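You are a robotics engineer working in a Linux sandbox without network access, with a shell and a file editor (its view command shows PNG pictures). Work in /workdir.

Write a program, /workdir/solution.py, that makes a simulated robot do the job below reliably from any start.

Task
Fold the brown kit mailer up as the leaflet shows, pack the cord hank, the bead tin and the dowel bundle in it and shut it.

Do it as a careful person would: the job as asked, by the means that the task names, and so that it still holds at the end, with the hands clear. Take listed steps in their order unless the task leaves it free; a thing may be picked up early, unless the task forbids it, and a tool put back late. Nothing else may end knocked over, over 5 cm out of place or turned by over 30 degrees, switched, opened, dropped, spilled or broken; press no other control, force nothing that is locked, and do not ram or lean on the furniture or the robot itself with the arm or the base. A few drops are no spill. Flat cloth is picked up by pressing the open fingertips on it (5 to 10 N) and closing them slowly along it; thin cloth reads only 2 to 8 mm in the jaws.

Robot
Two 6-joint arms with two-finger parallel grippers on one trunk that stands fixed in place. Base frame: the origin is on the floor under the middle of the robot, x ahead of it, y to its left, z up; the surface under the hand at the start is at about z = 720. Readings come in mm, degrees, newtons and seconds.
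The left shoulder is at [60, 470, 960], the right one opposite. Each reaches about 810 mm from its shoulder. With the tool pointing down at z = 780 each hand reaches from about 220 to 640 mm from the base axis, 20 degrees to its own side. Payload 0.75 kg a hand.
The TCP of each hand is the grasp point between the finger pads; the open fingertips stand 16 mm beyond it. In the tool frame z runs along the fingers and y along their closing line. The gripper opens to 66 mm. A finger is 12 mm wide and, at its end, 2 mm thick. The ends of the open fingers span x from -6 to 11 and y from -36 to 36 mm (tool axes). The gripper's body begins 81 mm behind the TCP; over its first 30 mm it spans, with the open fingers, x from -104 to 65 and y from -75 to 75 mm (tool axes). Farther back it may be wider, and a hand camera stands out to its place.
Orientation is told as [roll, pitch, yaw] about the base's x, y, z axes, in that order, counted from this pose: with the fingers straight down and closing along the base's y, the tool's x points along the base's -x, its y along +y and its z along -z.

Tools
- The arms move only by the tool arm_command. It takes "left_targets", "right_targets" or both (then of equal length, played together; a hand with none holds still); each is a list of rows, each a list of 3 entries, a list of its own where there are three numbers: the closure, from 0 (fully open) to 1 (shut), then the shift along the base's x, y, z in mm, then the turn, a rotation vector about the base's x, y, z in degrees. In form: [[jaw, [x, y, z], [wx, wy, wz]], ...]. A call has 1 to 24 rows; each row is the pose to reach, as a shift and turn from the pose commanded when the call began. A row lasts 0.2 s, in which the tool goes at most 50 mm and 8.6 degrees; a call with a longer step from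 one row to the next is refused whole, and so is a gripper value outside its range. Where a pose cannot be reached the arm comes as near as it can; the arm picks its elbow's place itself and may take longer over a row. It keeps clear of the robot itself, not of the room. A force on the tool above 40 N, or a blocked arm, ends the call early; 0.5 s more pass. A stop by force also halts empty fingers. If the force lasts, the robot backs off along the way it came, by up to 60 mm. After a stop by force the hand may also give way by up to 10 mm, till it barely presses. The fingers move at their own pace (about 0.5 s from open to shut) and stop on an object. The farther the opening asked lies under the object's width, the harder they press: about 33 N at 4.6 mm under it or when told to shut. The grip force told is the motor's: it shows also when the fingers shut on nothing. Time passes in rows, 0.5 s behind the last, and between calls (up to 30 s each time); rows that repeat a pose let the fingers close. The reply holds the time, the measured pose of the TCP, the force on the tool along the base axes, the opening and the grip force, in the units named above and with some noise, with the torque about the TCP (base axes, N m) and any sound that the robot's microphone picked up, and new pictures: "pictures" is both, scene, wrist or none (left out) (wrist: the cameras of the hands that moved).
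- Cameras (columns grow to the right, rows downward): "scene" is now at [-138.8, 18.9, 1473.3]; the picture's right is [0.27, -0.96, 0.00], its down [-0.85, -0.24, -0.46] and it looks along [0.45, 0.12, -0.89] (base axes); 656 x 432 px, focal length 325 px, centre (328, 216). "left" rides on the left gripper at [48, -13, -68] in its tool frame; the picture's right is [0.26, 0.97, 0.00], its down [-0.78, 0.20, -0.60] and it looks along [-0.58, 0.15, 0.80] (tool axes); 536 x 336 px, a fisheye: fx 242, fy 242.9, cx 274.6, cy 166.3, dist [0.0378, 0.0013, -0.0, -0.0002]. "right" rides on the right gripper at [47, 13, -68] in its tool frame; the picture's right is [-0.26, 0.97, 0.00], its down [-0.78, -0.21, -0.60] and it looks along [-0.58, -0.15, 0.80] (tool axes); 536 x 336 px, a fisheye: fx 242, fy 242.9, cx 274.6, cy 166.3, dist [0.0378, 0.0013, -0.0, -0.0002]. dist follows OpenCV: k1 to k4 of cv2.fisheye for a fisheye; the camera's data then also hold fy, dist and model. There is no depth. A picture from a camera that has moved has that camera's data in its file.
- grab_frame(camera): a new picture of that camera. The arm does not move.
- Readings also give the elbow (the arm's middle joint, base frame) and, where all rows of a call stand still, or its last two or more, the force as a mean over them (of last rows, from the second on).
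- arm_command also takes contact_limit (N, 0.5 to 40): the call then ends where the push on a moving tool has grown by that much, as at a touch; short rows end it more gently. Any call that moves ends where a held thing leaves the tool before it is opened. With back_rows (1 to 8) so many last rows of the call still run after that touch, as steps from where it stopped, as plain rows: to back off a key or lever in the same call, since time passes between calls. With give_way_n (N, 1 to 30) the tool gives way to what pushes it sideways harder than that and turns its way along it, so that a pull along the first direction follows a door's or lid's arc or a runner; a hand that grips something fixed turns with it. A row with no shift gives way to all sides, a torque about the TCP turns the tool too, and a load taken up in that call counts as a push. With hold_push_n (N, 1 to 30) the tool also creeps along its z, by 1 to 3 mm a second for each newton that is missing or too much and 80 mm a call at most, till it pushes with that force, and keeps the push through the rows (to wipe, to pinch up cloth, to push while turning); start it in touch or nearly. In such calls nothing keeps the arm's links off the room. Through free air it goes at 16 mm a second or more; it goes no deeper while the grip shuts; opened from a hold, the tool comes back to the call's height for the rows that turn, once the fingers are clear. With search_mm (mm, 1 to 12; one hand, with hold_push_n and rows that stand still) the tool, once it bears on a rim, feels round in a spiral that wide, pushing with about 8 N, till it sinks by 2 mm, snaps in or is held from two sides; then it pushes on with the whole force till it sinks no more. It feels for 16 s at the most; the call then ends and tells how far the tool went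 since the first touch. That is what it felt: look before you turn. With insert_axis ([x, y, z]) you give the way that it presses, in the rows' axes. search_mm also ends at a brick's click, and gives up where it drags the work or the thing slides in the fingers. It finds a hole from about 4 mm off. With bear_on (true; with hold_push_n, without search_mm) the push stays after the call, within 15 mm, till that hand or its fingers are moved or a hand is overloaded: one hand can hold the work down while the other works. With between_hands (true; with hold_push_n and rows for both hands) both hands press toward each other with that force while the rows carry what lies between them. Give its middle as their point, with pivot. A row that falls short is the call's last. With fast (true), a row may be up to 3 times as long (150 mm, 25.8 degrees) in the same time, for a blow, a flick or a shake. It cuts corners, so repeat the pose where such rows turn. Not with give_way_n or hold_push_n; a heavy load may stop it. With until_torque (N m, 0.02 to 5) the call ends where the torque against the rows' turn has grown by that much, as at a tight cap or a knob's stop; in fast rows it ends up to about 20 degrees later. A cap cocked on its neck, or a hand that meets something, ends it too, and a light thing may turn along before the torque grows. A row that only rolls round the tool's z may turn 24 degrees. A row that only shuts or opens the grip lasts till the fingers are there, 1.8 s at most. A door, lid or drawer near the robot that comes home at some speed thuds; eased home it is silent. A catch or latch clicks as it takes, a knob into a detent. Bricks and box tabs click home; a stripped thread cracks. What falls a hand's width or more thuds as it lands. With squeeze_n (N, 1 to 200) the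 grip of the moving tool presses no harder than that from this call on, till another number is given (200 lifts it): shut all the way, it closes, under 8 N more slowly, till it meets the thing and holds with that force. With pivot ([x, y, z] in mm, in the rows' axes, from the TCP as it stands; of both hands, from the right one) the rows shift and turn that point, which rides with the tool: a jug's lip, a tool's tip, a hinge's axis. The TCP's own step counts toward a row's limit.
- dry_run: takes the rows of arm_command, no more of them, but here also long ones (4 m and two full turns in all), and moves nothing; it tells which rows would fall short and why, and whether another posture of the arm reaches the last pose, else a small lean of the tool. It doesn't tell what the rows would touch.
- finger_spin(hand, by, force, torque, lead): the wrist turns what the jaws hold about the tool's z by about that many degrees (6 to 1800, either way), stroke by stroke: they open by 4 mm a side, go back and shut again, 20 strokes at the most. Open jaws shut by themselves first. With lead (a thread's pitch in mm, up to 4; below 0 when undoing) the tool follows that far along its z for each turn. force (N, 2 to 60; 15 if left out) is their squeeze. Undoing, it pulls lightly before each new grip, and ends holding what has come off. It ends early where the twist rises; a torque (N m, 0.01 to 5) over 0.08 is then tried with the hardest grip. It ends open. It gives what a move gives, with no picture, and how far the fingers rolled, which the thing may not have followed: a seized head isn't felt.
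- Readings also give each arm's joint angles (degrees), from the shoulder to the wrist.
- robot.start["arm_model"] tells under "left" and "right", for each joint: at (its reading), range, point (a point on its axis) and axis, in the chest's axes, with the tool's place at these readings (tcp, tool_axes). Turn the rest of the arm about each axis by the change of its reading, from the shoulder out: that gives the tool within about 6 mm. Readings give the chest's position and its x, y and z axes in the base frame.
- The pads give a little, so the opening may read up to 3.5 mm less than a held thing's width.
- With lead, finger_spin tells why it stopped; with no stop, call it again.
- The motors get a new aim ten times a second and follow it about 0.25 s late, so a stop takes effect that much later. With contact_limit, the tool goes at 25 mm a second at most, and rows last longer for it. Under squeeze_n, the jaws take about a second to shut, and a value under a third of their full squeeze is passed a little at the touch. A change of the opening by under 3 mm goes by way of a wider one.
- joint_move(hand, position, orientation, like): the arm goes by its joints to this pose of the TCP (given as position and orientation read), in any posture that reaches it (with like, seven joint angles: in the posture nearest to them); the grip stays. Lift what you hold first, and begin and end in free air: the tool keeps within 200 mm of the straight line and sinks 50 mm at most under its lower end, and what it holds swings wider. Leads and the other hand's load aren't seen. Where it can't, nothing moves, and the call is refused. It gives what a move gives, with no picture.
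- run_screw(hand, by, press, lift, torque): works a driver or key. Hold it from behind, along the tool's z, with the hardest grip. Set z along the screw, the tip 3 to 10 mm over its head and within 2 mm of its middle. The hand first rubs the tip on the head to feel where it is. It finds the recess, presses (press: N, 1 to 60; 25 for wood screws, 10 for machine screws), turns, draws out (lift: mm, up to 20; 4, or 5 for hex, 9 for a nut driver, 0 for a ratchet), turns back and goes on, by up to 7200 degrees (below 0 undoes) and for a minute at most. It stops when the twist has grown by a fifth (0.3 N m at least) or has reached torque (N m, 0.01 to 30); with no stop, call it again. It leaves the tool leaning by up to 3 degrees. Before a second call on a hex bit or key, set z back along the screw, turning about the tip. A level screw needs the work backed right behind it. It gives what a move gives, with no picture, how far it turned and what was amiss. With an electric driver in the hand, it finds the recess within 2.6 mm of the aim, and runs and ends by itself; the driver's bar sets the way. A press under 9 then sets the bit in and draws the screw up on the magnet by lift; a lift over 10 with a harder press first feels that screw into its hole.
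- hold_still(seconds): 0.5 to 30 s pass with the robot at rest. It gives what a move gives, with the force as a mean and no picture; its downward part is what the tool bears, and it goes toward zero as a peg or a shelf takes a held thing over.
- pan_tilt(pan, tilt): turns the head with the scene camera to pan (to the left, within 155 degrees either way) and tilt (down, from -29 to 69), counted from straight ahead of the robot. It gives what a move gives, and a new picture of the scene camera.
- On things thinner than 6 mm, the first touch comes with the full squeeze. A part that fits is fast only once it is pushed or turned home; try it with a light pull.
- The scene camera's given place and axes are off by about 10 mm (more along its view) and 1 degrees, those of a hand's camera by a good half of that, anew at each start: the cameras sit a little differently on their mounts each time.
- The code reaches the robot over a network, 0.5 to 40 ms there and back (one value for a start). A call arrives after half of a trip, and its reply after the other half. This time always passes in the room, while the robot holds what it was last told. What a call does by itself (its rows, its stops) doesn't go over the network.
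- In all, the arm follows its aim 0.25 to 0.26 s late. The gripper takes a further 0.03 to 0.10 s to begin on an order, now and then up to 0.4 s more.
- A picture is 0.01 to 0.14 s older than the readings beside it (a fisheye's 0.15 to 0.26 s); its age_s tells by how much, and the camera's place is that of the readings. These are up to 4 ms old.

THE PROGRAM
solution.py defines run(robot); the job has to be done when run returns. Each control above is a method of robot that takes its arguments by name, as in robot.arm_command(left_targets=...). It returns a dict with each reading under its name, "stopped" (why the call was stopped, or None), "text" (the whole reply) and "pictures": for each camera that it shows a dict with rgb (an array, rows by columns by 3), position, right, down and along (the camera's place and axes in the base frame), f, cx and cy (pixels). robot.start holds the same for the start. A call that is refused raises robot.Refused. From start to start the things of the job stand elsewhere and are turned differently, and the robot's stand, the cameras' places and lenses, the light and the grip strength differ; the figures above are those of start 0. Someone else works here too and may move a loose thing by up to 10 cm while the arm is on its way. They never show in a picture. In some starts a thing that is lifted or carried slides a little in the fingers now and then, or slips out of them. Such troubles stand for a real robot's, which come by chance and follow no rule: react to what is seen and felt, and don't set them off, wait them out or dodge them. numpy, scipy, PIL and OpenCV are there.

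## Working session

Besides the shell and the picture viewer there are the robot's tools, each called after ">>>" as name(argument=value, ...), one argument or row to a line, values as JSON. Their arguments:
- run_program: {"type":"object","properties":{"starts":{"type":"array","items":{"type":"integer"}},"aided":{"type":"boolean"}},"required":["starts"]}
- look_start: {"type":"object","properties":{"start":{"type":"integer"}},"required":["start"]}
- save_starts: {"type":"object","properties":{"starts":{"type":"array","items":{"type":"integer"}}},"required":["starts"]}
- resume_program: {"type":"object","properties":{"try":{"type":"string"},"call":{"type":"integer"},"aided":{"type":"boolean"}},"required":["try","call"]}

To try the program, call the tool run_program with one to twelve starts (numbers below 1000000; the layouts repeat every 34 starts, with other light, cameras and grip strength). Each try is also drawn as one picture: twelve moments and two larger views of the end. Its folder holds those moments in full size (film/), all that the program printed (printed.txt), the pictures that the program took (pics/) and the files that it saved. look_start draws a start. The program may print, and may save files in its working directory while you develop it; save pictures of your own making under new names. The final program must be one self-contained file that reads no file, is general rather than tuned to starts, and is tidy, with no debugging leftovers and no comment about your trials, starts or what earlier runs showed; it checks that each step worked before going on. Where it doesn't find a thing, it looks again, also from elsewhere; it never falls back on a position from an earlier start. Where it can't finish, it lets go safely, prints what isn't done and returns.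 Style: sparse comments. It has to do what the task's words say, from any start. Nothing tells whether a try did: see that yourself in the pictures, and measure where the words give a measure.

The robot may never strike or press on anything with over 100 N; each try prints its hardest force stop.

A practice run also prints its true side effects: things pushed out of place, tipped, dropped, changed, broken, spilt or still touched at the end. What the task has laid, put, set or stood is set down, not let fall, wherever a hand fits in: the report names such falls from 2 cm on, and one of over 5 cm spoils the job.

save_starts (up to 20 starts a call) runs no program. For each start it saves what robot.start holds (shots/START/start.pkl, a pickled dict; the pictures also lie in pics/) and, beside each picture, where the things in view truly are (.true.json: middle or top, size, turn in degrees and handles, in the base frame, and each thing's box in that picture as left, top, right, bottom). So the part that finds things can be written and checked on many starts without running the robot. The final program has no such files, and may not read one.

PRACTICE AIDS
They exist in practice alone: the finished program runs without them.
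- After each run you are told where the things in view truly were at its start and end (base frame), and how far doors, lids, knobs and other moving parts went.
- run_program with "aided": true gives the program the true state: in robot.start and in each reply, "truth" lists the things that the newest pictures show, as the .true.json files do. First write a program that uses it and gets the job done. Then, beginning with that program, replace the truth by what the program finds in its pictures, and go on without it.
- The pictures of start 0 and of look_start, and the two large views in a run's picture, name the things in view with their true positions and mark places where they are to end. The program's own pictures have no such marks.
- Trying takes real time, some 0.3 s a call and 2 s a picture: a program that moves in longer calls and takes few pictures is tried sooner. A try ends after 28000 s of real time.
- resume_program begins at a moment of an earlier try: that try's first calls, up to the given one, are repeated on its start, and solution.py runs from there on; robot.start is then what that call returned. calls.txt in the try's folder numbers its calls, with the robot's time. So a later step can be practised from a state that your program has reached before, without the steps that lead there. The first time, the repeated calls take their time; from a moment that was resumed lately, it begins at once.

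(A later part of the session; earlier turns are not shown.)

```bash
cd /workdir && cat src/g_job.py && cat src/d_bench.py
```

```text
# ---------------------------------------------------------------- the job

class Job(Packer):
    def try_once(self, what, act, panels=()):
        """Does a step as far as it goes, then looks at what has come of it."""
        try:
            act()
        except (Trouble, self.robot.Refused) as trouble:
            print('%s: %s' % (what, trouble))
            self.withdraw()
        self.observe(*panels)

    def attempt(self, what, done, act, panels, tries):
        for _ in range(tries):
            if not done():
                self.try_once(what, act, panels)
        return done()

    def ensure(self, what, done, act, *panels, tries=4):
        if not self.attempt(what, done, act, panels, tries):
            raise Trouble('could not ' + what)

    def within(self, low, high, *panels):
        return lambda: all(low <= self.angles[name] <= high for name in panels)

    def improve(self, what, panel, least, act, *others):
        """least: the angle that will do, and the one that is worth a second try."""
        self.attempt(what, self.within(least[1], 115, panel), act, (panel, *others), 2)
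        self.ensure(what, self.within(least[0], 115, panel), act, panel, *others, tries=2)

    def slide_to(self, goal):
        slide, near = (self.carry, vec(16, 28, 6)) if self.angles['front'] > 70 else (self.drag, vec(10, 15, 3.5))
        self.attempt('slide the mailer into place', lambda: (np.abs(self.box.values() - goal.values()) < near).all(),
                     lambda: slide(goal), (), 3)

    def in_place(self, act, stand=1):
        """The same act, once the mailer is where the hands reach best."""
        def placed():
            self.slide_to(self.stands[stand])
            act()
        return placed

    def set_up(self):
        for last in (False, False, True):
            try:
                self.calibrate()
                break
            except Trouble:
                if last:
                    raise
        self.survey()
        y = np.clip(self.box.y, -20, 10)
        self.stands = Frame(np.clip(self.box.x, 308, 320), y, 0), Frame(402, y, 0)

    def clear_table(self):
        first, second = self.stands
        blank = (card_points(Frame(0, 0, 0), {}) * (1, 1, 0))[::3]
        busy = np.vstack([Frame(*(self.box.values() * (1 - f) + first.values() * f))(blank) for f in np.linspace(0, 1, 6)] +
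                         [second(block((0, -130, 85, -265, 265), (0, -130, 85, -265, 265))),
                          first(block((0, 140, 205, -250, 0), (0, 140, 205, -250, 0)))])
        tree = cKDTree(busy)
        for name in sorted(SIZES, key=lambda name: -SIZES[name][0]):
            def clear():
                place = self.places[name]
                stretch = np.linalg.norm((place.origin - shoulder(self.hand_for(name)))[:2])
                return tree.query(footprint(name, place))[0].min() > 7 and stretch < 575
            self.handle(name, 'move the %s out of the way' % name, clear, lambda: self.park(name, busy))

    def handle(self, name, what, done, act):
        for _ in range(6):
            if done():
                return
            try:
                act()
            except (Trouble, self.robot.Refused) as trouble:
                print('%s: %s' % (what, trouble))
                self.put_back()
                self.withdraw()
                self.locate(name, self.observe())
        if not done():
            raise Trouble('could not ' + what)

    def raise_walls(self):
        self.ensure('lift the lid', self.within(25, 100, 'back'), self.in_place(self.lift_lid, 0), 'back', 'lid', 'right wing', tries=7)
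        self.ensure('raise the back wall', self.within(75, 100, 'back'), self.in_place(self.raise_back), 'back', 'lid', 'right wing')
        self.ensure('lift the front wall', self.within(24, 100, 'front'), self.in_place(self.lift_front), 'front', 'right front ear', tries=7)
        self.improve('raise the front wall', 'front', (76, 82), self.raise_front, 'right front ear', 'left front ear')

    def turn_in_ears(self):
        for hand in ('right', 'left'):
            ears = {wall: '%s %s ear' % (hand, wall) for wall in ('back', 'front')}
            turn_in = self.in_place(lambda: self.turn_ears(hand, [wall for wall, ear in ears.items() if self.angles[ear] < 74]))
            self.ensure('turn in the %s ears' % hand, self.within(74, 100, *ears.values()), turn_in, *ears, *ears.values())
        self.try_once('square the walls', lambda: self.square_walls('left'), ('front', 'back'))

    def roll_sides(self):
        for hand in ('right', 'left'):
            parts = [hand + ' ' + part for part in ('outer', 'top', 'inner')]

            def rolled():
                return hand in self.latched and self.angles[parts[0]] > 78 and sum(map(self.angles.get, parts[1:])) > 150

            self.ensure('roll the %s wall' % hand, rolled, self.in_place(lambda: self.roll_side(hand)), *parts, tries=12)
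            self.fixed.update(dict.fromkeys(parts + [hand + ' front ear', hand + ' back ear'], 90.))
            self.try_once('seat the %s wall' % hand, lambda: self.seat_side(hand))

    def packed(self, name):
        return (np.abs(self.box.local(self.places[name].origin)[:2]) < (48, 78)).all()

    def pack_things(self):
        for name in SLOTS_IN_BOX:
            self.handle(name, 'pack the ' + name, lambda: self.packed(name), lambda: self.pack(name))

    def fold_flaps(self):
        self.ensure('fold the tuck flap', self.within(55, 100, 'tuck'), self.in_place(lambda: self.fold_tuck('left')), 'tuck', 'back', 'lid')
        for hand in SIDE:
            wing, tops = hand + ' wing', [160, 159, 158, 156]
            self.ensure('crease the ' + wing, self.within(24, 115, wing), self.in_place(lambda: self.crease_wing(hand)), wing, 'back', 'lid')
            self.improve('fold the ' + wing, wing, (83, 86), self.in_place(lambda: self.fold_wing(hand, tops.pop())), 'back', 'lid')

    def shut_lid(self):
        def close():
            hand = 'left' if self.box.yaw < 6 else 'right'
            self.press_lid(hand) if self.angles['lid'] > 62 else self.in_place(lambda: self.shut(hand))()
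        self.ensure('shut the lid', self.within(85, 105, 'lid'), close, 'lid', 'tuck')

    STEPS = [('find the mailer and the things', set_up), ('clear the table', clear_table),
             ('raise the front and back walls', raise_walls), ('turn in the ears', turn_in_ears),
             ('roll the side walls', roll_sides), ('pack the things', pack_things),
             ('fold the wings and the tuck flap', fold_flaps), ('shut the lid', shut_lid)]


def run(robot):
    job = Job(robot)
    for i, (_, step) in enumerate(Job.STEPS):
        try:
            step(job)
        except (Trouble, robot.Refused) as trouble:
            job.withdraw()
            print('Stopped: %s. Not done: %s.' % (trouble, '; '.join(what for what, _ in Job.STEPS[i:])))
            return
    print('The mailer is folded, packed and shut.')


# ---------------------------------------------------------------- getting about

OUT = vec(0, 1, 0)
DECK, TRUNK = (168., 880.), 132.  # the robot itself: front edge and top of its deck, front of its trunk


def attitude(side, lean=0., pitch=0., roll=0.):
    """Tool axes in the box frame. lean: fingers toward the box's middle; pitch: fingers toward the lid."""
    return rx(-side * lean) @ ry(-pitch) @ rz(-side * roll) @ DOWN


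def shifted(way, by, jaw=None):
    return Way(way.p + by, way.R, way.jaw if jaw is None else jaw)


class Bench:
    """The two hands, what is known of the mailer and the things, and ways to move among them."""

    def __init__(self, robot):
        self.robot, self.hands = robot, Hands(robot)
        self.box, self.angles, self.places = None, dict.fromkeys(PANELS, 0.), {}
        self.seen, self.fixed = dict(self.angles), {}
        self.far, self.scene_pose, self.pin, self.latched = 600., None, None, set()

    def pose(self, hand, at, lean=0., pitch=0., roll=0., jaw=0., push=(0, 0, 0), finger=None):
        """A waypoint from box coordinates whose y counts toward that hand's side.
        finger: a direction; the fingertip that lies that way goes to the place, not the point between them."""
        flip = vec(1, SIDE[hand], 1)
        at, R = flip * at, attitude(SIDE[hand], lean, pitch, roll)
        if finger is not None:
            at = at - R[:, 1] * np.sign(R[:, 1] @ (flip * finger)) * jaw / 2
        return Way(self.box(at), self.box.R @ R, jaw, self.box.R @ (flip * push))

    def tip(self, hand, finger=None):
        """Where the hand is, in the terms of pose."""
        arm, flip = self.hands[hand], vec(1, SIDE[hand], 1)
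        p, R = arm.pose()
        if finger is not None:
            p = p + R[:, 1] * np.sign(R[:, 1] @ self.box.R @ (flip * finger)) * arm.jaw / 2
        return self.box.local(p) * flip

    def station(self, hand):
        return self.pose(hand, (-75, 143, 177), 35, 0, 30, 66)

    def obstacles(self, hand, *others):
        ways = [self.hands[OTHER[hand]].here(), *others]
        return cKDTree(np.vstack([card_points(self.box, self.angles)] + [hand_points(w) for w in ways]))

    def room(self, ways, obstacles, floor=0., load=None):
        """How near the hand comes to the obstacles, the robot, the floor and what stands behind the work."""
        points = np.vstack([hand_points(w, load) for w in ways])
        x, z = points[:, 0], points[:, 2]
        robot = np.minimum(np.hypot(np.maximum(x - DECK[0], 0), np.maximum(z - DECK[1], 0)), x - TRUNK) - 8
        return min(obstacles.query(points, distance_upper_bound=30)[0].min(), robot.min(), 30,
                   z.min() - TABLE - floor, (self.far + 15 + .7 * (z - TABLE) - x).min())

    def route(self, hand, goal, others):
        arm = self.hands[hand]
        if arm.margin(goal.p, goal.R) < 0:
            raise Trouble("a place is out of the %s hand's reach" % hand)
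        here, obstacles = arm.here(), self.obstacles(hand, *others)
        load = SIZES.get(self.hands.carrying) if arm.jaw < 1 else None

        def room(ways):
            return self.room(ways, obstacles, 15, load)

        def raised(way, by):
            return shifted(way, by * unit(UP - way.R[:, 2]), way.jaw)

        aside = Way(*self.pose(hand, (-30, 250, 170), 15)[:2], goal.jaw)
        wanted, best = min(16, room([here]) - 1, room([goal]) - 1), (-np.inf, None)
        for vias in ([], [raised(here, 50)], [raised(goal, 50)], [raised(here, 70), raised(goal, 70)],
                     [raised(here, 50), aside._replace(R=here.R), aside._replace(R=goal.R), raised(goal, 50)],
                     [raised(here, 70), aside, raised(goal, 70)]):
            if all(arm.margin(w.p, w.R) > 1 for w in vias):
                path = arm.sweep(vias + [goal])
                best = max(best, (room(path), path), key=lambda option: option[0])
                if best[0] >= wanted:
                    break
        return best[1]

    def travel(self, goals, **options):
        paths = {h: self.route(h, w, [v for k, v in goals.items() if k != h]) for h, w in goals.items()}
        n = max(map(len, paths.values()))
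        self.hands.move({h: p + p[-1:] * (n - len(p)) for h, p in paths.items()}, step=48, swing=8.4, free=.3, **options)

    def hold(self, hand, at, lean, pitch=0., roll=0., force=15., high=32., also=None):
        """Pins the card to the table with the shut fingertips. also: where the other hand goes meanwhile."""
        def over(z, push=0.):
            return self.pose(hand, (*at, z), lean, pitch, roll, push=(0, 0, -push))
        self.travel({hand: over(high), **({OTHER[hand]: also} if also else {})})
        self.hands.go(hand, over(10), free=.6)
        self.hands.go(hand, over(3), over(3, force), step=4)
        self.pin = hand, self.hands[hand].pose()[0]

    def press_card(self, goal, force=7.):
        """Sets both hands on the card, at spots that they can still reach with the mailer at the goal."""
        hands, spots = self.hands, {}
        choices = [(0, 165), (30, 135)] + ([(85, 112), (170, 105)] if self.angles['back'] < 10 else [])
        for h in SIDE:
            def ease(spot):
                ways = [Way(box(spot[0], spot[1] * SIDE[h], 3), box.R @ DOWN, 0) for box in (self.box, goal)]
                return min(min(hands[h].margin(w.p, w.R), (w.p[0] - 255) / 2, 8) for w in ways) + spot[1] / 100
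            spots[h] = max(choices, key=ease)

        def over(h, z, force=0.):
            return self.pose(h, (*spots[h], z), push=-force * UP)

        self.travel({h: over(h, 45) for h in SIDE})
        hands.move({h: [over(h, 14)] for h in SIDE}, free=.6)
        hands.move({h: [over(h, 4), over(h, 4, 4)] for h in SIDE}, step=4)
        for _ in range(2):
            hands.move({h: [over(h, self.tip(h)[2], force)] for h in SIDE})

    def leave_card(self):
        ends = {h: Way(*self.hands[h].pose(), 0) for h in SIDE}
        self.hands.move({h: [w._replace(push=self.hands[h].push), w, shifted(w, 30 * UP)] for h, w in ends.items()}, step=12)

    def follow(self):
        """The pinning fingertips stick to the card, so they tell how far it has slid."""
        hand, was = self.pin
        self.pin = hand, self.hands[hand].pose()[0]
        self.box = Frame(*(self.box.origin + self.pin[1] - was)[:2], self.box.yaw)

    def unpin(self, by=(0, 20, 30)):
        (hand, _), self.pin = self.pin, None
        self.lift(hand, by)

    def lift(self, hand, by, jaw=None):
        way = shifted(self.hands[hand].here(), 0)
        self.hands.go(hand, way, shifted(way, self.box.R @ (vec(1, SIDE[hand], 1) * by), jaw), step=20)

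    def withdraw(self):
        """Lets go of everything and draws the hands back along their fingers, the pinning hand last."""
        order = sorted(SIDE, key=lambda hand: bool(self.pin) and self.pin[0] == hand)
        self.hands.carrying = self.pin = None
        for hand in order:
            arm = self.hands[hand]
            way = Way(*arm.pose(), min(66, arm.gap + 22) if arm.gap > 1.5 else 0)
            for back in (70 * unit(.4 * UP - way.R[:, 2]), 50 * UP + 20 * self.box.R[:, 0], 20 * UP):
                try:
                    self.hands.go(hand, way, way, shifted(way, back), step=20, squeeze_n=33)
                    break
                except Trouble:
                    way = Way(*arm.pose(), way.jaw)

    # ------------------------------------------------------------ looking

    def look_down(self):
        view = self.hands.look('scene')
        view.p, view.R = self.scene_pose
        return view.prepare(self.hands)

    def views(self, goals):
        self.travel(goals, rest=1, pictures='wrist')
        return [View(self.hands.reply['pictures'][h], self.hands[h]).prepare(self.hands) for h in goals]

    def observe(self, *changed):
        """Finds the mailer anew, and the angles of the panels that may have changed."""
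        for higher, needed in ((0, .62), (45, .58), (0, .5)):
            views = self.views({h: shifted(self.station(h), higher * UP) for h in SIDE}) + [self.look_down()]
            self.box, self.angles = self.fit(views, changed)
            if self.share > needed:
                return views
        raise Trouble('the mailer is not to be made out')

    def fit(self, views, changed):
        guesses = [self.angles, self.seen] if surprise(self.seen, self.angles) > .6 else [self.angles]
        if self.angles['lid'] > 80:
            guesses += [dict(self.angles, lid=lid, tuck=177 - lid) for lid in (78, 66)]
        shape = find_shape(views, self.box, guesses, changed)
        self.share, self.seen = shape.share, dict(shape.angles, **self.fixed)
        return shape.box, dict(self.seen)

    def find_blank(self):
        self.hands.move({h: [Way(vec(330, 330 * SIDE[h], 950), DOWN, 66)] for h in SIDE}, free=.6)
        for pan, tilt in ((0, 58), (15, 64), (-15, 52), (0, 68)):
            view = View(self.hands.take(self.robot.pan_tilt(pan=pan, tilt=tilt))['pictures']['scene'])
            score, self.box, _ = search_blank(view, (330, 0), 280, np.arange(-60, 61, 3))
            if score > .4:
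                return view
        raise Trouble('the flat mailer is not to be seen')

    def calibrate(self):
        """The blank serves as the pattern for setting both arms and all cameras in one frame."""
        scene, views, matches = self.find_blank(), {h: [] for h in SIDE}, []
        for at, *angles in (((0, 130, 150), 30, -10, 0), ((-10, 125, 90), 50, 0, 0), ((40, 130, 120), 15, 0, 90),
                            ((100, 120, 130), 20, 10, 120), ((10, 170, 70), 25, 20, 70), ((-20, 110, 110), 10, -15, 30),
                            ((-30, 143, 177), 35, 0, 30)):
            goals = {}
            for h in SIDE:
                for out in range(0, 200, 15):
                    tip, R = self.pose(h, at, *angles)[:2]
                    way = Way(tip + out * unit(vec(-.3, SIDE[h], 0)), R, 66)
                    way.p[0] += max(0, DECK[0] + 15 - hand_points(way)[:, 0].min())
                    if self.hands[h].margin(way.p, R) > 6:
                        goals[h] = way
                        break
            try:
                seen = self.views(goals) if goals else ()
            except Trouble:
                continue
            for view in seen:
                views[view.arm.name].append(view)
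                matches.append((view, match_blank(view, self.box)))
        matches = [m for m in matches if m[1]]
        if min(sum(view.arm.name == h for view, _ in matches) for h in SIDE) < 3:
            raise Trouble("the hands' cameras do not make out the blank")
        seen, fingers = self.box, [match_fingers(views[h]) for h in SIDE]
        self.box, misses = solve_calibration(self.hands, seen, matches, fingers)
        if np.sort(misses)[-2] > 4:
            raise Trouble('the pictures of the blank do not agree')
        self.press_card(self.box)
        touches = [(h, self.hands[h].q) for h in SIDE]
        self.leave_card()
        self.box = solve_calibration(self.hands, seen, matches, fingers, touches)[0]
        back = self.box.R @ seen.R.T
        self.scene_pose = fit_camera(scene, self.box, (self.box.origin + back @ (scene.p - seen.origin), back @ scene.R), (5, 3, 3))[0]
        self.far = max(580, self.box(np.c_[OUTLINE, OUTLINE[:, 0] * 0])[:, 0].max())
```

```bash
cd /workdir && cat src/a_geom.py && cat src/c_panels.py
```

```text
"""Folds a roll-end mailer, packs three things in it and shuts it. Lengths in mm, angles in degrees."""
import re
from collections import namedtuple
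from contextlib import suppress

import cv2
import numpy as np
from scipy.optimize import least_squares
from scipy.spatial import cKDTree
from scipy.spatial.transform import Rotation

SIDE = {'left': 1, 'right': -1}
OTHER = {'left': 'right', 'right': 'left'}
DOWN = np.diag([-1., 1., -1.])
UP = np.array([0., 0., 1.])
TABLE = 720.
CARD = 2.8


class Trouble(Exception):
    pass


# ---------------------------------------------------------------- geometry

def vec(*a):
    return np.array(a, float)


def unit(v):
    v = np.asarray(v, float)
    return v / np.linalg.norm(v, axis=-1, keepdims=True)


def turn(w):
    return cv2.Rodrigues(np.radians(np.asarray(w, float)))[0]


def turn_of(R):
    return Rotation.from_matrix(R).as_rotvec(degrees=True)


def rx(a):
    return turn([a, 0, 0])


def ry(a):
    return turn([0, a, 0])


def rz(a):
    return turn([0, 0, a])


def sin(a):
    return np.sin(np.radians(a))


def cos(a):
    return np.cos(np.radians(a))


def atan2(y, x):
    return np.degrees(np.arctan2(y, x))


def wrap(a, period=360):
    return (a + period / 2) % period - period / 2


# ---------------------------------------------------------------- arms

JOINT_LOW = vec(-175, -104, 2, -175, 8, -175)
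JOINT_HIGH = vec(175, 70, 178, 175, 126, 175)
STIFFNESS = vec(1., 4.6, 4., .9, 3., .2)  # N m per degree
TIP = vec(3.5, 0, 15.6)

# A waypoint: the point between the fingertips, the tool's axes, the opening and a force to exert there.
Way = namedtuple('Way', 'p R jaw push', defaults=(None, np.zeros(3)))


def shoulder(hand):
    return vec(60, 470 * SIDE[hand], 960)


def forward(hand, q):
    s = SIDE[hand]
    R = rz(-s * q[0]) @ ry(q[1])
    p = shoulder(hand) + R @ vec(60, 0, 300)
    R = R @ ry(q[2])
    p = p + 300 * R[:, 2]
    R = R @ rz(-s * q[3]) @ ry(q[4]) @ rz(-s * q[5])
    return p + 200 * R[:, 2], R


def inverse(hand, p, R):
    s = SIDE[hand]
    w = p - 200 * R[:, 2] - shoulder(hand)
    upper, flat, d = np.hypot(60, 300), np.hypot(w[0], w[1]), np.linalg.norm(w)
    heading, rise = atan2(w[1], w[0]), atan2(flat, w[2])
    q1 = rise - np.degrees(np.arccos(min(1, (upper ** 2 + d * d - 9e4) / (2 * upper * d)))) - 11.31
    fore = rise + np.degrees(np.arccos(min(1, (9e4 + d * d - upper ** 2) / (600 * d))))
    M = (rz(heading) @ ry(fore)).T @ R
    return vec(-s * heading, q1, fore - q1, -s * atan2(M[1, 2], M[0, 2]),
               np.degrees(np.arccos(np.clip(M[2, 2], -1, 1))), -s * atan2(M[2, 1], -M[2, 0]))


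def slack(q):
    """How far the joints sag under the arm's weight, and how far friction holds them back."""
    elbow = sin(q[1] + q[2])
    load = .6 * sin(q[1] + 11) + .4 * elbow
    return vec(0, 1.55 * load, .15 + .23 * elbow, 0, 0, 0), vec(.12, .24 + .78 * load, .28 + .13 * elbow, .17, .16, .2)


def read_pose(reply, hand):
    R = Rotation.from_euler('xyz', reply[hand + '_orientation'], degrees=True).as_matrix() @ DOWN
    return np.array(reply[hand + '_position'], float), R


def camera_pose(picture):
    axes = np.array([picture['right'], picture['down'], picture['along']], float).T
    return np.array(picture['position'], float), Rotation.from_matrix(axes).as_matrix()


def subdivide(last, waypoints, step, swing):
    """Rows of waypoints, one for each hand, no longer than step and swing."""
    rows = []
    for points in waypoints:
        points = [b._replace(jaw=a.jaw) if b.jaw is None else b for a, b in zip(last, points)]
        legs = [(a, b, turn_of(b.R @ a.R.T)) for a, b in zip(last, points)]
        n = int(np.ceil(max(max(np.linalg.norm(b.p - a.p) / step, np.linalg.norm(w) / swing, 1) for a, b, w in legs) - 1e-3))
        rows += [[Way(a.p + (b.p - a.p) * f, turn(w * f) @ a.R, a.jaw + (b.jaw - a.jaw) * f, a.push + (b.push - a.push) * f)
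                  for a, b, w in legs] for f in np.arange(1, n + 1) / n]
        last = points
    return rows


class Arm:
    """One arm in true coordinates: undoes the joints' offsets, sag and friction."""

    def __init__(self, name, reply):
        self.name, self.side = name, SIDE[name]
        self.offset, self.mount = np.zeros(6), np.zeros(6)
        self.take(reply)
        self.start_afresh()
        self.jaw = self.gap
        (p, R), (camera_p, camera_R) = read_pose(reply, name), camera_pose(reply['pictures'][name])
        self.seat = R.T @ (camera_p - p), R.T @ camera_R

    def take(self, reply):
        self.q = inverse(self.name, *read_pose(reply, self.name))
        self.gap = float(reply[self.name + '_finger_gap'])
        self.force = np.array(reply.get(self.name + '_mean force', reply[self.name + '_contact_force']), float)

    def at_ease(self):
        """The command that holds the arm where it is."""
        return forward(self.name, self.q - slack(self.q)[0])

    def start_afresh(self):
        self.sent, self.aim, self.strained = self.at_ease(), self.q.copy(), self.q.copy()
        self.lead, self.drift, self.push = np.zeros(6), np.zeros(3), np.zeros(3)

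    def pose(self, q=None):
        """The point between the fingertips and the tool's axes."""
        p, R = forward(self.name, (self.q if q is None else q) + self.offset)
        return p + R @ TIP, R

    def joints(self, tip, R):
        return inverse(self.name, tip - R @ TIP, R) - self.offset

    def margin(self, tip, R):
        q = self.joints(tip, R)
        return min((q - JOINT_LOW).min(), (JOINT_HIGH - q).min())

    def jacobian(self, q):
        tip = self.pose(q)[0]
        return np.array([self.pose(q + step)[0] - tip for step in np.eye(6) * .01]) * 100

    def command(self, q, push):
        strained = q + (np.degrees(self.jacobian(q) @ push / 1000) / STIFFNESS if push.any() else 0)
        self.lead = np.clip(self.lead + (strained - self.strained) / .12, -1, 1)
        self.aim, self.strained, self.push = q, strained, push
        sag, friction = slack(q)
        p, R = forward(self.name, strained - sag + friction * self.lead)
        return p + self.drift, R

    def miss(self):
        return self.pose(self.aim)[0] - self.pose()[0]

    def here(self):
        return Way(*self.pose(self.aim), self.jaw, self.push)

    def sweep(self, ways):
        """Joint by joint from pose to pose, so that the wrist unwinds the way that its range allows."""
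        stops, path = [self.aim] + [self.joints(w.p, w.R) for w in ways], []
        for a, b, way in zip(stops, stops[1:], ways):
            n = int((np.abs(b - a) / (5, 5, 5, 7.5, 7.5, 7.5)).max()) + 1
            path += [Way(*self.pose(a + (b - a) * f), way.jaw) for f in np.arange(1, n + 1) / n]
        return path


class Hands:
    def __init__(self, robot):
        self.robot, self.reply, self.heard, self.carrying = robot, robot.start, '', None
        self.arms = {h: Arm(h, robot.start) for h in SIDE}

    def __getitem__(self, hand):
        return self.arms[hand]

    def take(self, reply):
        self.reply = reply
        self.heard += ' '.join(line for line in reply['text'].split('\n') if line.startswith('heard'))
        for arm in self.arms.values():
            arm.take(reply)
        return reply

    def move(self, paths, step=38., swing=7., rest=0, free=0., pictures='none', **options):
        """paths: hand -> waypoints, as many for each hand. free: nothing is touched; this share of the miss is learnt."""
        arms = [self[h] for h in paths]
        dense = subdivide([a.here() for a in arms], zip(*paths.values()), step, swing)
        dense += [dense[-1]] * rest
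        for i, arm in enumerate(arms):
            if min(arm.margin(*points[i][:2]) for points in dense) < min(0, arm.margin(*arm.here()[:2]) - 1):
                raise Trouble("a place is out of the %s hand's reach" % arm.name)
        rows = [[Way(*a.command(a.joints(w.p, w.R), w.push), w.jaw) for a, w in zip(arms, points)] for points in dense]
        self.send(arms, subdivide([Way(*a.sent, a.jaw) for a in arms], rows, 49.5, 8.5), pictures, options)
        for arm in arms if free else ():
            arm.drift = arm.drift + free * np.clip(arm.miss(), -5, 5)

    def send(self, arms, rows, pictures, options):
        while rows:
            size = int(np.ceil(len(rows) / np.ceil(len(rows) / 24)))
            part = list(zip(*rows[:size]))
            targets = {a.name + '_targets': [[float(np.clip(1 - jaw / 66, 0, 1)), (p - a.sent[0]).tolist(),
                                              turn_of(R @ a.sent[1].T).tolist()] for p, R, jaw, _ in mine]
                       for a, mine in zip(arms, part)}
            reply = self.take(self.robot.arm_command(**targets, pictures='none' if rows[size:] else pictures, **options))
            for arm, mine in zip(arms, part):
                arm.sent, arm.jaw = mine[-1][:2], mine[-1][2]
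            stop = reply['stopped'] or ''
            if 'left the tool' in stop and not self.carrying:
                # A flap slid off the fingers. The stop has eased both hands, so both take up their aims again.
                idle = [a for a in self.arms.values() if a not in arms]
                rows = rows[int(re.search(r'row (\d+)', stop)[1]):] or rows[-1:]
                rows, arms = [row + [Way(*a.sent, a.jaw) for a in idle] for row in rows], arms + idle
                for arm in arms:
                    arm.sent = arm.at_ease()
                rows = subdivide([Way(*a.sent, w.jaw) for a, w in zip(arms, rows[0])], rows, 49.5, 8.5)
            elif stop or 'out of reach' in reply['text']:
                for arm in self.arms.values() if stop else arms:
                    arm.start_afresh()
                raise Trouble(stop or 'an arm fell short')
            else:
                rows = rows[size:]

    def go(self, hand, *waypoints, **options):
        self.move({hand: waypoints}, **options)

    def reach(self, hand, *waypoints):
        """Through free air, and on till the hand has come to rest on its aim."""
        self.go(hand, *waypoints, step=25, free=.7)
        arm = self[hand]
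        for _ in range(2):
            if np.linalg.norm(arm.miss()) > 2.5:
                arm.strained = arm.joints(arm.pose()[0], arm.here().R)
                self.go(hand, arm.here(), free=.4)

    def wait(self, seconds):
        self.take(self.robot.hold_still(seconds=seconds))

    def look(self, camera):
        return View(self.robot.grab_frame(camera=camera)['pictures'][camera], self.arms.get(camera))


# ---------------------------------------------------------------- the hinged panels

def mirrored(half):
    return half + [(x, -y) for x, y in half[::-1]]


def panel_table():
    """name -> parent, a point of the crease, its axis and the outline, all as on the flat blank."""
    table = {
        'base': (None, (0, 0), (1, 0), mirrored([(-54, 93), (54, 93)])),
        'front': ('base', (-54, 0), (0, 1), mirrored([(-54, 90), (-111, 90)])),
        'back': ('base', (54, 0), (0, -1), mirrored([(54, 90), (112, 90)])),
        'lid': ('back', (112, 0), (0, -1), mirrored([(112, 82), (216.7, 82)])),
        'tuck': ('lid', (216.7, 0), (0, -1), mirrored([(216.7, 79), (250, 79), (259, 76), (266, 69), (269, 58)]))}
    for hand, s in SIDE.items():
        for name, parent, y, outline in (
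                ('front ear', 'front', 90, [(-57, 90), (-61, 139), (-93, 139), (-108, 114), (-109, 90)]),
                ('back ear', 'back', 90, [(57, 90), (61, 139), (93, 139), (108, 114), (109, 90)]),
                ('outer', 'base', 93.2, [(-55, 93.2), (-55, 151.2), (55, 151.2), (55, 93.2)]),
                ('top', hand + ' outer', 151.2, [(-51, 151.2), (-51, 158.1), (51, 158.1), (51, 151.2)]),
                ('inner', hand + ' top', 158.1, [(-51, 158.1), (-48, 214), (48, 214), (51, 158.1)]),
                ('wing', 'lid', 82, [(114, 82), (116, 94), (122, 105), (135, 116), (159, 132), (192, 132), (211, 82)])):
            table[hand + ' ' + name] = (parent, (0, s * y), (s, 0), [(x, s * y) for x, y in outline])
    return {name: (parent, vec(*at, CARD / 2), vec(*axis, 0), np.c_[outline, np.full(len(outline), CARD / 2)])
            for name, (parent, at, axis, outline) in table.items()}


PANELS = panel_table()


def folded(angles):
    """name -> shift and turn that take a panel from the flat blank to its place."""
    places = {None: (np.zeros(3), np.eye(3))}
    for name, (parent, at, axis, _) in PANELS.items():
        p, R = places[parent]
        bend = turn(axis * angles.get(name, 0.))
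        places[name] = p + R @ (at - bend @ at), R @ bend
    del places[None]
    return places


# ---------------------------------------------------------------- room for the hands

def block(low, high, spacing=9.):
    """Points that fill the space between two sections (z, x from, x to, y from, y to)."""
    points = []
    for z, x0, x1, y0, y1 in np.linspace(low, high, int(abs(high[0] - low[0]) / spacing) + 2):
        xs, ys = (np.linspace(a, b, int(abs(b - a) / spacing) + 2) for a, b in ((x0, x1), (y0, y1)))
        points += [(x, y, z) for x in xs for y in ys]
    return np.array(points)


SIZES = {'bead tin': (44, 44, 20), 'cord hank': (84, 41, 20), 'dowel bundle': (110, 25, 17)}
FINGER = [(15.6, -1.2, 8.3, -.4, 1.1), (-30, -17, 19, 3.6, 17.3), (-55, -24, 31, 4, 26), (-81, -24, 25, 4, 28)]
FINGER_POINTS = np.vstack([block(a, b) for a, b in zip(FINGER, FINGER[1:])])
BODY_POINTS = np.vstack([block((-81, -30, 22, -75, 75), (-111, -30, 22, -75, 75), 12),
                         block((-95, -104, 0, -26, 26), (-142, -104, 0, -26, 26), 12),
                         block((-64, 40, 66, -30, 30), (-95, 20, 66, -30, 30), 12),
                         block((-111, -36, 36, -36, 36), (-235, -36, 36, -36, 36), 20)])


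def hand_points(way, load=None):
    """load: the size of a thing between the fingers."""
    finger = FINGER_POINTS + (0, (load[1] if load else way.jaw) / 2, 0)
    points = [finger, finger * (1, -1, 1), BODY_POINTS]
    if load:
        section = -load[0] / 2, load[0] / 2, -load[1] / 2, load[1] / 2
        points.append(TIP + block((-16, *section), (5, *section)))
    return way.p + (np.vstack(points) - TIP) @ way.R.T


def card_points(box, angles):
    points = []
    for name, (p, R) in folded(angles).items():
        (x0, y0, z), (x1, y1, _) = PANELS[name][3].min(0), PANELS[name][3].max(0)
        points.append(p + np.unique(block((z, x0, x1, y0, y1), (z, x0, x1, y0, y1), 7), axis=0) @ R.T)
    return box(np.vstack(points))
```

```bash
cd /workdir && cat src/f_pack.py && cat mk.py && ls dev && ls runs/082_start14 && cat dev/c.sh dev/o.sh
```

```text
# ---------------------------------------------------------------- packing

WORK_AREA = (215, -520), (690, 520)
LOOKOUTS = [(430, 380, 240, 90), (500, 270, 230, 180), (430, 220, 240, 90), (340, 270, 260, 0)]  # x, y, height, roll
GRIP_HEIGHT = 11.
# Where a thing goes in the box, its turn there, and how the hand tilts to get by the lid and the walls.
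SLOTS_IN_BOX = {'bead tin': ((23, -45), (0, 180), rx(-12)), 'cord hank': ((23, 23), (90, -90), ry(-28)),
                'dowel bundle': ((-17, 0), (90, -90), ry(-4))}


def footprint(name, place, rim=0.):
    half = np.array(SIZES[name][:2]) / 2 + rim
    points = np.unique(block((0, -half[0], half[0], -half[1], half[1]), (0, -half[0], half[0], -half[1], half[1]), 8), axis=0)
    return place(points[np.hypot(*points[:, :2].T) < half[0] + 1] if name == 'bead tin' else points)


def grip_on(centre, R, jaw=0., back=0.):
    return Way(centre + (6 - back) * R[:, 2], R, jaw)


class Packer(Folder):
    def look_about(self, x, y, z, roll):
        goals = {h: Way(vec(x, y * SIDE[h], TABLE + z), attitude(SIDE[h], roll=roll), 66) for h in SIDE}
        return self.views(goals) + [self.look_down()]

    def search(self, names, views):
        """Looks from one place after another till the things show clearly."""
        for lookout, needed in zip(LOOKOUTS, (.72, .66, .6, .5)):
            views = views + self.look_about(*lookout)
            found = {name: find_thing(views, name, *WORK_AREA) for name in names}
            score, name = min((score, name) for name, (score, _) in found.items())
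            if score > needed:
                self.places.update({name: place for name, (_, place) in found.items()})
                return views
        raise Trouble('the %s is not to be seen' % name)

    def survey(self):
        clutter = find_clutter(self.search(SIZES, self.look_about(*LOOKOUTS[-1])), *WORK_AREA)
        things = np.vstack([footprint(name, place) for name, place in self.places.items()])
        self.clutter = clutter[cKDTree(things).query(clutter)[0] > 20]
        self.far = max(self.far, things[:, 0].max())

    def locate(self, name, views):
        """Finds a thing in the box, else near where it was, else anywhere."""
        for at, reach, needed in ((self.box.origin, (50, 85), .55), (self.places[name].origin, (130, 130), .7)):
            score, place = find_thing(views, name, at[:2] - reach, at[:2] + reach)
            if score > needed:
                self.places[name] = place
                return
        self.search([name], views)

    def grips(self, hand, name, tilts):
        """Ways to take a thing, the best first: (worth, tilt along it, its turn, tool axes)."""
        arm, place, found = self.hands[hand], self.places[name], []
        centre, jaw, obstacles = place(0, 0, GRIP_HEIGHT), min(66, SIZES[name][1] + 24), self.obstacles(hand)
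        near = [footprint(n, p) + 14 * UP for n, p in self.places.items() if n != name]
        near = cKDTree(np.vstack(near + [np.zeros((1, 3))]))
        for yaw in range(0, 360, 20) if name == 'bead tin' else (place.yaw, place.yaw + 180):
            for along in tilts:
                for across in (0, 8, -8, 16, -16):
                    R = rz(yaw) @ rx(across) @ ry(along) @ DOWN
                    ways = [grip_on(centre + abs(sin(across)) * jaw / 3 * UP, R, jaw, back) for back in (0, 45, 100)]
                    margin = min(arm.margin(w.p, w.R) for w in ways)
                    if margin > 2:
                        room = min(self.room(ways, obstacles, -20), 3 * near.query(hand_points(ways[0]))[0].min() - 9)
                        found.append((min(margin, 9) + min(room, 14) - .7 * abs(across), along, yaw, ways[0]))
                        break
        return sorted(found, key=lambda g: -g[0])

    def take(self, hand, name, plan):
        """plan gives the grip and what goes with it. It is made anew where the thing is not as last seen."""
        for _ in range(4):
            was, (way, rest) = self.places[name], plan()
            hover = shifted(way, way.R @ (20, 0, -100), 66)
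            if self.hands[hand].margin(hover.p, hover.R) < 2:
                hover = shifted(way, -100 * way.R[:, 2], 66)
            self.locate(name, self.views({hand: hover}))
            now = self.places[name]
            twist = 0 if name == 'bead tin' else wrap(now.yaw - was.yaw, 180)
            if np.linalg.norm(now.origin - was.origin) < 14 and abs(twist) < 12:
                break
        else:
            raise Trouble('the %s does not stay in its place' % name)
        way = Way(now.origin + rz(twist) @ (way.p - was.origin), rz(twist) @ way.R, way.jaw)
        self.travel({hand: shifted(way, -70 * way.R[:, 2])})
        self.hands.reach(hand, shifted(way, -32 * way.R[:, 2]))
        self.hands.go(hand, way, step=14, free=.6)
        self.hands.go(hand, way._replace(jaw=0), rest=4, squeeze_n=20)
        self.check_grip(hand, name)
        self.hands.carrying, self.taken = name, (hand, name, way._replace(jaw=0))
        self.hands.go(hand, shifted(way, 42 * UP, 0), step=20)
        return rest

    def check_grip(self, hand, name):
        if not -9 < self.hands[hand].gap - SIZES[name][1] < 6:
            raise Trouble('the %s is not in the fingers' % name)

    def put(self, hand, name, way, above):
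        self.travel({hand: shifted(way, above)})
        self.hands.reach(hand, shifted(way, above * .8))
        self.check_grip(hand, name)
        self.hands.go(hand, way, step=16, free=.6)
        self.check_grip(hand, name)
        self.hands.carrying = None
        jaw = self.hands[hand].gap + 8
        self.hands.go(hand, way._replace(jaw=jaw), rest=2)
        self.hands.go(hand, shifted(way, above, jaw), step=25)

    def put_back(self):
        """What is still in the fingers goes back to where it lay."""
        if self.hands.carrying:
            hand, name, way = self.taken
            with suppress(Trouble, self.robot.Refused):
                self.check_grip(hand, name)
                self.put(hand, name, way, 42 * UP)

    def hand_for(self, name):
        return 'left' if self.places[name].y > 0 else 'right'

    def pack(self, name):
        hand = self.hand_for(name)
        arm, obstacles, (at, yaws, tilt) = self.hands[hand], self.obstacles(hand), SLOTS_IN_BOX[name]
        width, height = SIZES[name][1:]
        centre = self.box(*at, CARD + GRIP_HEIGHT + 1 + np.hypot(*tilt[:2, 2]) * (width - height / 2) / 2)
        ends = []
        for along in range(-32, 33, 4):
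            for yaw in yaws:
                R = tilt @ rz(yaw) @ ry(along) @ DOWN
                way = grip_on(centre, self.box.R @ R, width + 7)
                above = self.box.R @ vec(80 * R[0, 2] / R[2, 2] - 6, 0, 80)
                ways = [shifted(way, above * f) for f in (0, .3, .6, 1)]
                margin = min(arm.margin(w.p, w.R) for w in ways)
                if margin > 3:
                    points = np.vstack([hand_points(w) for w in ways])
                    clear = obstacles.query(points[points[:, 2] > TABLE + 25], distance_upper_bound=30)[0].min()
                    ends.append((min(margin, 9) + 2 * min(clear, 9) - .1 * abs(along), along, way._replace(jaw=0), above))

        def plan():
            options = [(worth + value - .02 * np.abs(arm.joints(*grip[:2]) - arm.joints(*way[:2])).max(), grip, (way, above))
                       for worth, along, _, grip in self.grips(hand, name, {end[1] for end in ends})
                       for value, same, way, above in ends if same == along]
            if not options:
                raise Trouble('the %s is out of reach' % name)
            return max(options, key=lambda option: option[0])[1:]

        self.put(hand, name, *self.take(hand, name, plan))
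        self.places[name] = Frame(*centre[:2], self.box.yaw + yaws[0])
        self.locate(name, self.observe())

    def park(self, name, busy):
        """Sets a thing down where the work does not need the table. busy: points that have to stay free."""
        hand = self.hand_for(name)
        arm = self.hands[hand]

        def plan():
            place = self.places[name]
            others = [footprint(n, p, 10) for n, p in self.places.items() if n != name]
            free = cKDTree(np.vstack([busy, self.clutter] + others))
            spots = []
            for x in np.arange(270, 570, 10.):
                for y in np.arange(170, 430, 10.) * SIDE[hand]:
                    for yaw in (0, 45, 90, 135) if name != 'bead tin' else (0,):
                        points = footprint(name, Frame(x, y, yaw))
                        room = min(free.query(points)[0].min(), self.far + 8 - points[:, 0].max(), points[:, 0].min() - 245)
                        stretch = np.linalg.norm((shoulder(hand) - (x, y, 0))[:2])
                        spots.append((min(room, 16) - .01 * np.hypot(x - place.x, y - place.y) - .1 * max(0, stretch - 530), x, y, yaw))
            grips = self.grips(hand, name, range(-32, 33, 8))
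            for _, along, grip_yaw, grip in sorted(grips, key=lambda g: .1 * abs(g[1]) - g[0])[:12]:
                for _, x, y, yaw in sorted(spots, reverse=True)[:6]:
                    turns = [yaw, yaw + 180] if name != 'bead tin' else [grip_yaw + t for t in (0, 30, -30, 60, -60)]
                    for to in sorted(turns, key=lambda t: abs(wrap(t - grip_yaw))):
                        swing = rz(to - grip_yaw)
                        way = Way(vec(x, y, TABLE + .5) + swing @ (grip.p - place.origin), swing @ grip.R, 0)
                        if min(arm.margin(way.p + z * UP, way.R) for z in (0, 45)) > 4:
                            return grip, (way, Frame(x, y, yaw))
            raise Trouble('the %s cannot be moved out of the way' % name)

        way, place = self.take(hand, name, plan)
        self.put(hand, name, way, 42 * UP)
        self.places[name] = place
#!/usr/bin/env python3
"mk.py final | mk.py [see=bi] [last=7] [exp=x1] [from=063:120]"
import sys,glob,base64,pickle,py_compile
s=''.join(open(f).read() for f in sorted(glob.glob('/workdir/src/*.py')))
if sys.argv[1:]!=['final']:
    o=dict(a.split('=') for a in sys.argv[1:]); r=None
    for one in o['from'].split(',') if 'from' in o else []:
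        run,call=one.split(':'); d=sorted(glob.glob('/workdir/runs/%s*'%run),key=len)[0]; cps=pickle.load(open(d+'/cps.pkl','rb'))
        if int(call) not in cps: sys.exit('checkpoints: %s'%sorted(cps))
        r=(r or [])+[(int(call),base64.b64encode(cps[int(call)]).decode())]
    s+=open('/workdir/dev/harness.py').read()+'RESUME=%r\nSEEING=%r\nLAST=%s\nCALLS=%s\n'%(r,o.get('see',''),o.get('last',9),o.get('calls',700))
    if 'exp' in o: s+=open('/workdir/dev/%s.py'%o['exp']).read()
open('/workdir/solution.py','w').write(s); py_compile.compile('/workdir/solution.py',doraise=True)
base.py
c.sh
dry.py
e1.py
e2.py
ev.py
flatfit.py
hands.py
harness.py
lg.py
lib1.py
model.py
o.sh
ps.py
rec.py
x1.py
x10.py
x11.py
x12.py
x13.py
x14.py
x15.py
x16.py
x17.py
x18.py
x19.py
x2.py
x20.py
x21.py
x22.py
x23.py
x24.py
x25.py
x3.py
x30.py
x31.py
x4.py
x5.py
x6.py
x7.py
x8.py
x9.py
box_063.pkl
box_093.pkl
box_103.pkl
box_119.pkl
box_141.pkl
box_155.pkl
box_170.pkl
box_192.pkl
box_209.pkl
box_223.pkl
box_238.pkl
box_255.pkl
box_269.pkl
box_292.pkl
box_300.pkl
box_308.pkl
box_325.pkl
box_339.pkl
box_358.pkl
box_366.pkl
box_380.pkl
box_394.pkl
box_410.pkl
box_426.pkl
box_440.pkl
box_453.pkl
box_467.pkl
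box_480.pkl
box_504.pkl
box_511.pkl
box_518.pkl
box_525.pkl
calls.txt
cps.pkl
film
film.png
log.pkl
out.txt
pics
printed.txt
solution.py
survey_019.pkl
thing_020.pkl
thing_031.pkl
thing_042.pkl
thing_367.pkl
thing_380.pkl
thing_381.pkl
thing_394.pkl
thing_395.pkl
thing_410.pkl
#!/bin/bash
/workdir/dev/o.sh $1 ${2:-150} | grep -v -E 'held thing left|click|[0-9] place |calibrated|pegs' | sed -E 's/ true \[[^]]*\]//' | tr '\n' ';' | sed 's/####/\n##/g'; echo
#!/bin/bash
for d in /workdir/runs/$1*; do echo "#### $(basename $d)"; sed -E 's/ +/ /g; s/\(the readings are from after the stop\).*//; s/ unseen: \[\]//; s/, approached as far as the arm can//' $d/out.txt | grep -v '^== ' | cut -c1-${2:-200}; tail -1 $d/out.txt | grep '^== '; done
```

```bash
cd /workdir && cat dev/harness.py && cat runs/082_start14/out.txt | cut -c1-260 | tail -20 && cat runs/082_start14/printed.txt | tail -5 | cut -c1-300
```

```text
import pickle, base64, zlib, traceback, sys, time
np.set_printoptions(precision=1, suppress=True, linewidth=200)
def note(*a):
    with open('out.txt', 'a') as f: f.write(' '.join(map(str, a)) + '\n')
def panel_name(n):
    n = n.replace('brown kit mailer', '').strip()
    return n.replace('outer wall', 'outer').replace('wall top', 'top').replace('inner wall', 'inner').replace(' wall', '').replace(' flap', '').replace('lid wing', 'wing')
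def short(n):
    return {'front':'F','back':'B','lid':'Lid','tuck':'Tk'}.get(n) or n.replace('left ','l').replace('right ','r').replace('front ear','FE').replace('back ear','BE').replace('outer','O').replace('top','T').replace('inner','I').replace('wing','W')
def print(*a):
    note('PRINT', *a)
class Spy:
    def __init__(s, robot):
        s._r, s.start, s.Refused, s.n, s.log, s.truth, s.J, s.clock = robot, robot.start, robot.Refused, 0, [], {}, None, 0
        s.see(robot.start)
    def see(s, r):
        for t in r.get('truth') or []: s.truth[t['name']] = dict(t, call=s.n)
    def __getattr__(s, k):
        def call(**kw):
            r = getattr(s._r, k)(**kw); s.n += 1; s.see(r); s.clock = r.get('clock', s.clock)
            f, where = sys._getframe(1), []
            while f:
                if f.f_code.co_name not in ('send','move','go','call','run','<lambda>','<module>','<listcomp>','ensure','handle','wait','look','dev_run') and f.f_code.co_filename == sys._getframe(0).f_code.co_filename: where.append('%s:%d' % (f.f_code.co_name, f.f_lineno))
                f = f.f_back
            J, tips = s.J, {}
            if J and J.box and 'left_position' in r:
                for h in SIDE:
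                    a = J.hands[h]; tips[h] = (J.box.local(a.pose(inverse(h, *read_pose(r, h)))[0]), J.box.local(a.pose(a.aim)[0]), np.array(r.get(h + '_mean force', r[h + '_contact_force'])) @ J.box.R, r[h + '_finger_gap'], h + '_targets' in kw)
            ex = [l for l in r['text'].split('\n') if not l.startswith(('left_','right_','chest','head','clock','right joints','left joints','stops so far','taken','picture'))]
            s.log.append(dict(n=s.n, k=k, where=where, tips=tips, ex=ex, truth={t['name']: t for t in r.get('truth') or []}, clock=s.clock, box=J.box.values() if J and J.box else None,
                              joints={h: dict(q=inverse(h, *read_pose(r, h)), aim=a.aim.copy(), lead=a.lead.copy(), push=a.push.copy(), drift=a.drift.copy(), moved=h + '_targets' in kw, rows=len(kw.get(h + '_targets', ()))) for h, a in J.hands.arms.items()} if J and 'left_position' in r else None))
            if ex and any(ex): note('   !!', s.n, where[:3], ex)
            return r
        return call
def pack_view(v):
    d = {k: x for k, x in v.__dict__.items() if k not in ('rgb', 'red', 'brown', 'arm', 'data', 'tones', 'colours', 'hidden') and not k.startswith('_')}
    d['arm'] = dict(v.arm.__dict__) if v.arm else None
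    d['data'] = dict(v.data, rgb=cv2.imencode('.png', np.asarray(v.data['rgb'], np.uint8))[1])
    return d
class Dev(Job):
    shift, stage = np.zeros(3), 0
    def true_box(s):
        t = s.robot.truth.get('brown kit mailer')
        return None if t is None else vec(t['centre'][0], t['centre'][1], t['yaw'] + 90) + s.shift
    def true_angles(s, since=6):
        return {panel_name(n): t['now'] for n, t in s.robot.truth.items() if 'now' in t and 'mailer' in n and t['call'] >= s.robot.n - since}
    def true_place(s, name):
        t = s.robot.truth.get(name)
        return None if t is None else vec(t['centre'][0], t['centre'][1], t['yaw']) + s.shift
    def record(s, kind, views, **more):
        pickle.dump(dict(views=[pack_view(v) for v in views], truth=s.robot.truth, n=s.robot.n, shift=s.shift, box=s.box.values(), angles=dict(s.angles),
                         places={k: p.values() for k, p in s.places.items()}, hands={h: dict(s.hands[h].__dict__) for h in SIDE}, scene_pose=s.scene_pose, **more),
                    open('%s_%03d.pkl' % (kind, s.robot.n), 'wb'))
    def calibrate(s):
        Job.calibrate(s)
        s.shift = np.zeros(3)
        if s.true_box() is not None: s.shift = s.box.values() - s.true_box()
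        note('calibrated', s.box.values(), 'shift', s.shift)
    def fit(s, views, changed):
        s.record('box', views, changed=changed)
        true = s.true_angles()
        t0 = time.process_time(); box, angles = Job.fit(s, views, changed); t0 = time.process_time() - t0
        err = box.values() - s.true_box() if s.robot.truth else np.zeros(3)
        note('%3d seen' % s.robot.n, np.round(box.values()), 'err %s' % err if np.abs(err * (1, 1, 2)).max() > 4 else '', 's%.2f' % s.share,
             ' '.join('%s=%.0f%s' % (short(k), a, '(%.0f)' % true[k] if k in true else '') for k, a in angles.items() if k in changed or abs(a - true.get(k, a)) > 9))
        return box, angles
    def observe(s, *changed):
        views = Job.observe(s, *changed)
        s.checkpoint()
        if s.robot.n > CALLS: raise SystemExit('call cap')
        return views
    def search(s, names, views):
        views = Job.search(s, names, views); s.record('survey', views)
        note('%3d search' % s.robot.n, len(views), *['%s %.2f %s' % (n[:4], find_thing(views, n, *WORK_AREA)[0], np.round(s.places[n].values() - (0 if s.true_place(n) is None else s.true_place(n)))) for n in names])
        return views
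    def locate(s, name, views):
        s.record('thing', views, name=name); Job.locate(s, name, views)
        note('%3d locate' % s.robot.n, name, np.round(s.places[name].values()), s.true_place(name))
    def checkpoint(s):
        s.robot.saved[s.robot.n] = zlib.compress(pickle.dumps(freeze({k: v for k, v in s.__dict__.items() if k not in ('robot', 'hands')}) | {'arms': {h: s.hands[h].__dict__ for h in SIDE}, 'TRUTH': s.robot.truth}))
        pickle.dump(s.robot.saved, open('cps.pkl', 'wb'))
def freeze(o):
    if isinstance(o, Frame): return ('FRAME', o.values())
    if isinstance(o, dict): return {k: freeze(v) for k, v in o.items()}
    if isinstance(o, tuple): return tuple(freeze(v) for v in o)
    return o
def thaw(o):
    if isinstance(o, tuple) and len(o) == 2 and isinstance(o[0], str) and o[0] == 'FRAME': return Frame(*o[1])
    if isinstance(o, dict): return {k: thaw(v) for k, v in o.items()}
    if isinstance(o, tuple): return tuple(thaw(v) for v in o)
    return o
def run(robot):
    if RESUME: robot.start['pictures'] = {h: dict(position=[0,0,0], right=[1,0,0], down=[0,1,0], along=[0,0,1]) for h in SIDE}
    spy = Spy(robot); spy.saved = {}; J = spy.J = Dev(spy); t0 = time.time()
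    if RESUME:
        spy.n, st = min([(n, pickle.loads(zlib.decompress(base64.b64decode(b)))) for n, b in RESUME], key=lambda c: sum(np.abs(c[1]['arms'][h]['q'] - J.hands[h].q).sum() for h in SIDE))
        for h in SIDE: J.hands[h].__dict__.update(st['arms'][h])
        spy.truth = dict(st.pop('TRUTH'), **spy.truth); del st['arms']; J.__dict__.update(thaw(st))
    try:
        if 'main' in globals(): main(J)
        else:
            for J.stage in range(J.stage, min(LAST + 1, len(Job.STEPS))):
                note('== %s  call %d clock %.0f real %.0f' % (Job.STEPS[J.stage][0], spy.n, spy.clock, time.time() - t0))
                Job.STEPS[J.stage][1](J)
                if J.stage == 0: J.stage = 1; J.checkpoint()
            note('== END call %d clock %.0f real %.0f' % (spy.n, spy.clock, time.time() - t0))
    except (Trouble, SystemExit) as t: note('GAVE UP', t)
    except Exception: note('CRASH', ' / '.join(l.strip() for l in traceback.format_exc().split('\n')[-8:] if '~~' not in l))
    pickle.dump(spy.log, open('log.pkl', 'wb'))
380 seen [400.  14.   2.]  s0.91 Tk=-10(0)
380 locate bead tin [424. -29.   0.] [423.2 -30.5 -42.6]
381 locate cord hank [542. 249.  90.] [545.2 243.5 -89.6]
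394 seen [399.  14.   2.]  s0.90 Tk=-11(0)
394 locate cord hank [427.  40.  91.] [431.2  38.5 -88.6]
395 locate dowel bundle [ 481. -293.   -0.] [ 481.2 -290.5   -0.6]
410 seen [396.  13.   1.]  s0.91 Tk=-10(0)
410 locate dowel bundle [385.  10.  91.] [383.2  13.5  90.4]
== fold the wings and the tuck flap  call 410 clock 1016 real 1154
426 seen [396.  14.   1.]  s0.97 B=85(86) Lid=4(1) Tk=72(77)
440 seen [396.  14.   1.]  s0.99 B=83(85) Lid=6(1) lW=37(34)
453 seen [397.  14.   0.]  s0.99 B=84 Lid=1(-6) lW=100(96)
467 seen [397.  14.   0.]  s0.98 B=83(84) Lid=4(1) rW=36(34)
480 seen [398.  13.   1.]  s0.98 B=84 Lid=0(-5) rW=97(97)
== shut the lid  call 480 clock 1198 real 1396
504 seen [393.  15.   2.]  s0.99 Lid=85(84) Tk=88(94)
511 seen [392.  15.   2.]  s1.00 Lid=84(84) Tk=110(94)
518 seen [392.  15.   2.]  s0.99 Lid=85(84) Tk=110(94)
525 seen [392.  16.   2.]  s0.99 Lid=85(84) Tk=88(94)
GAVE UP could not shut the lid
```

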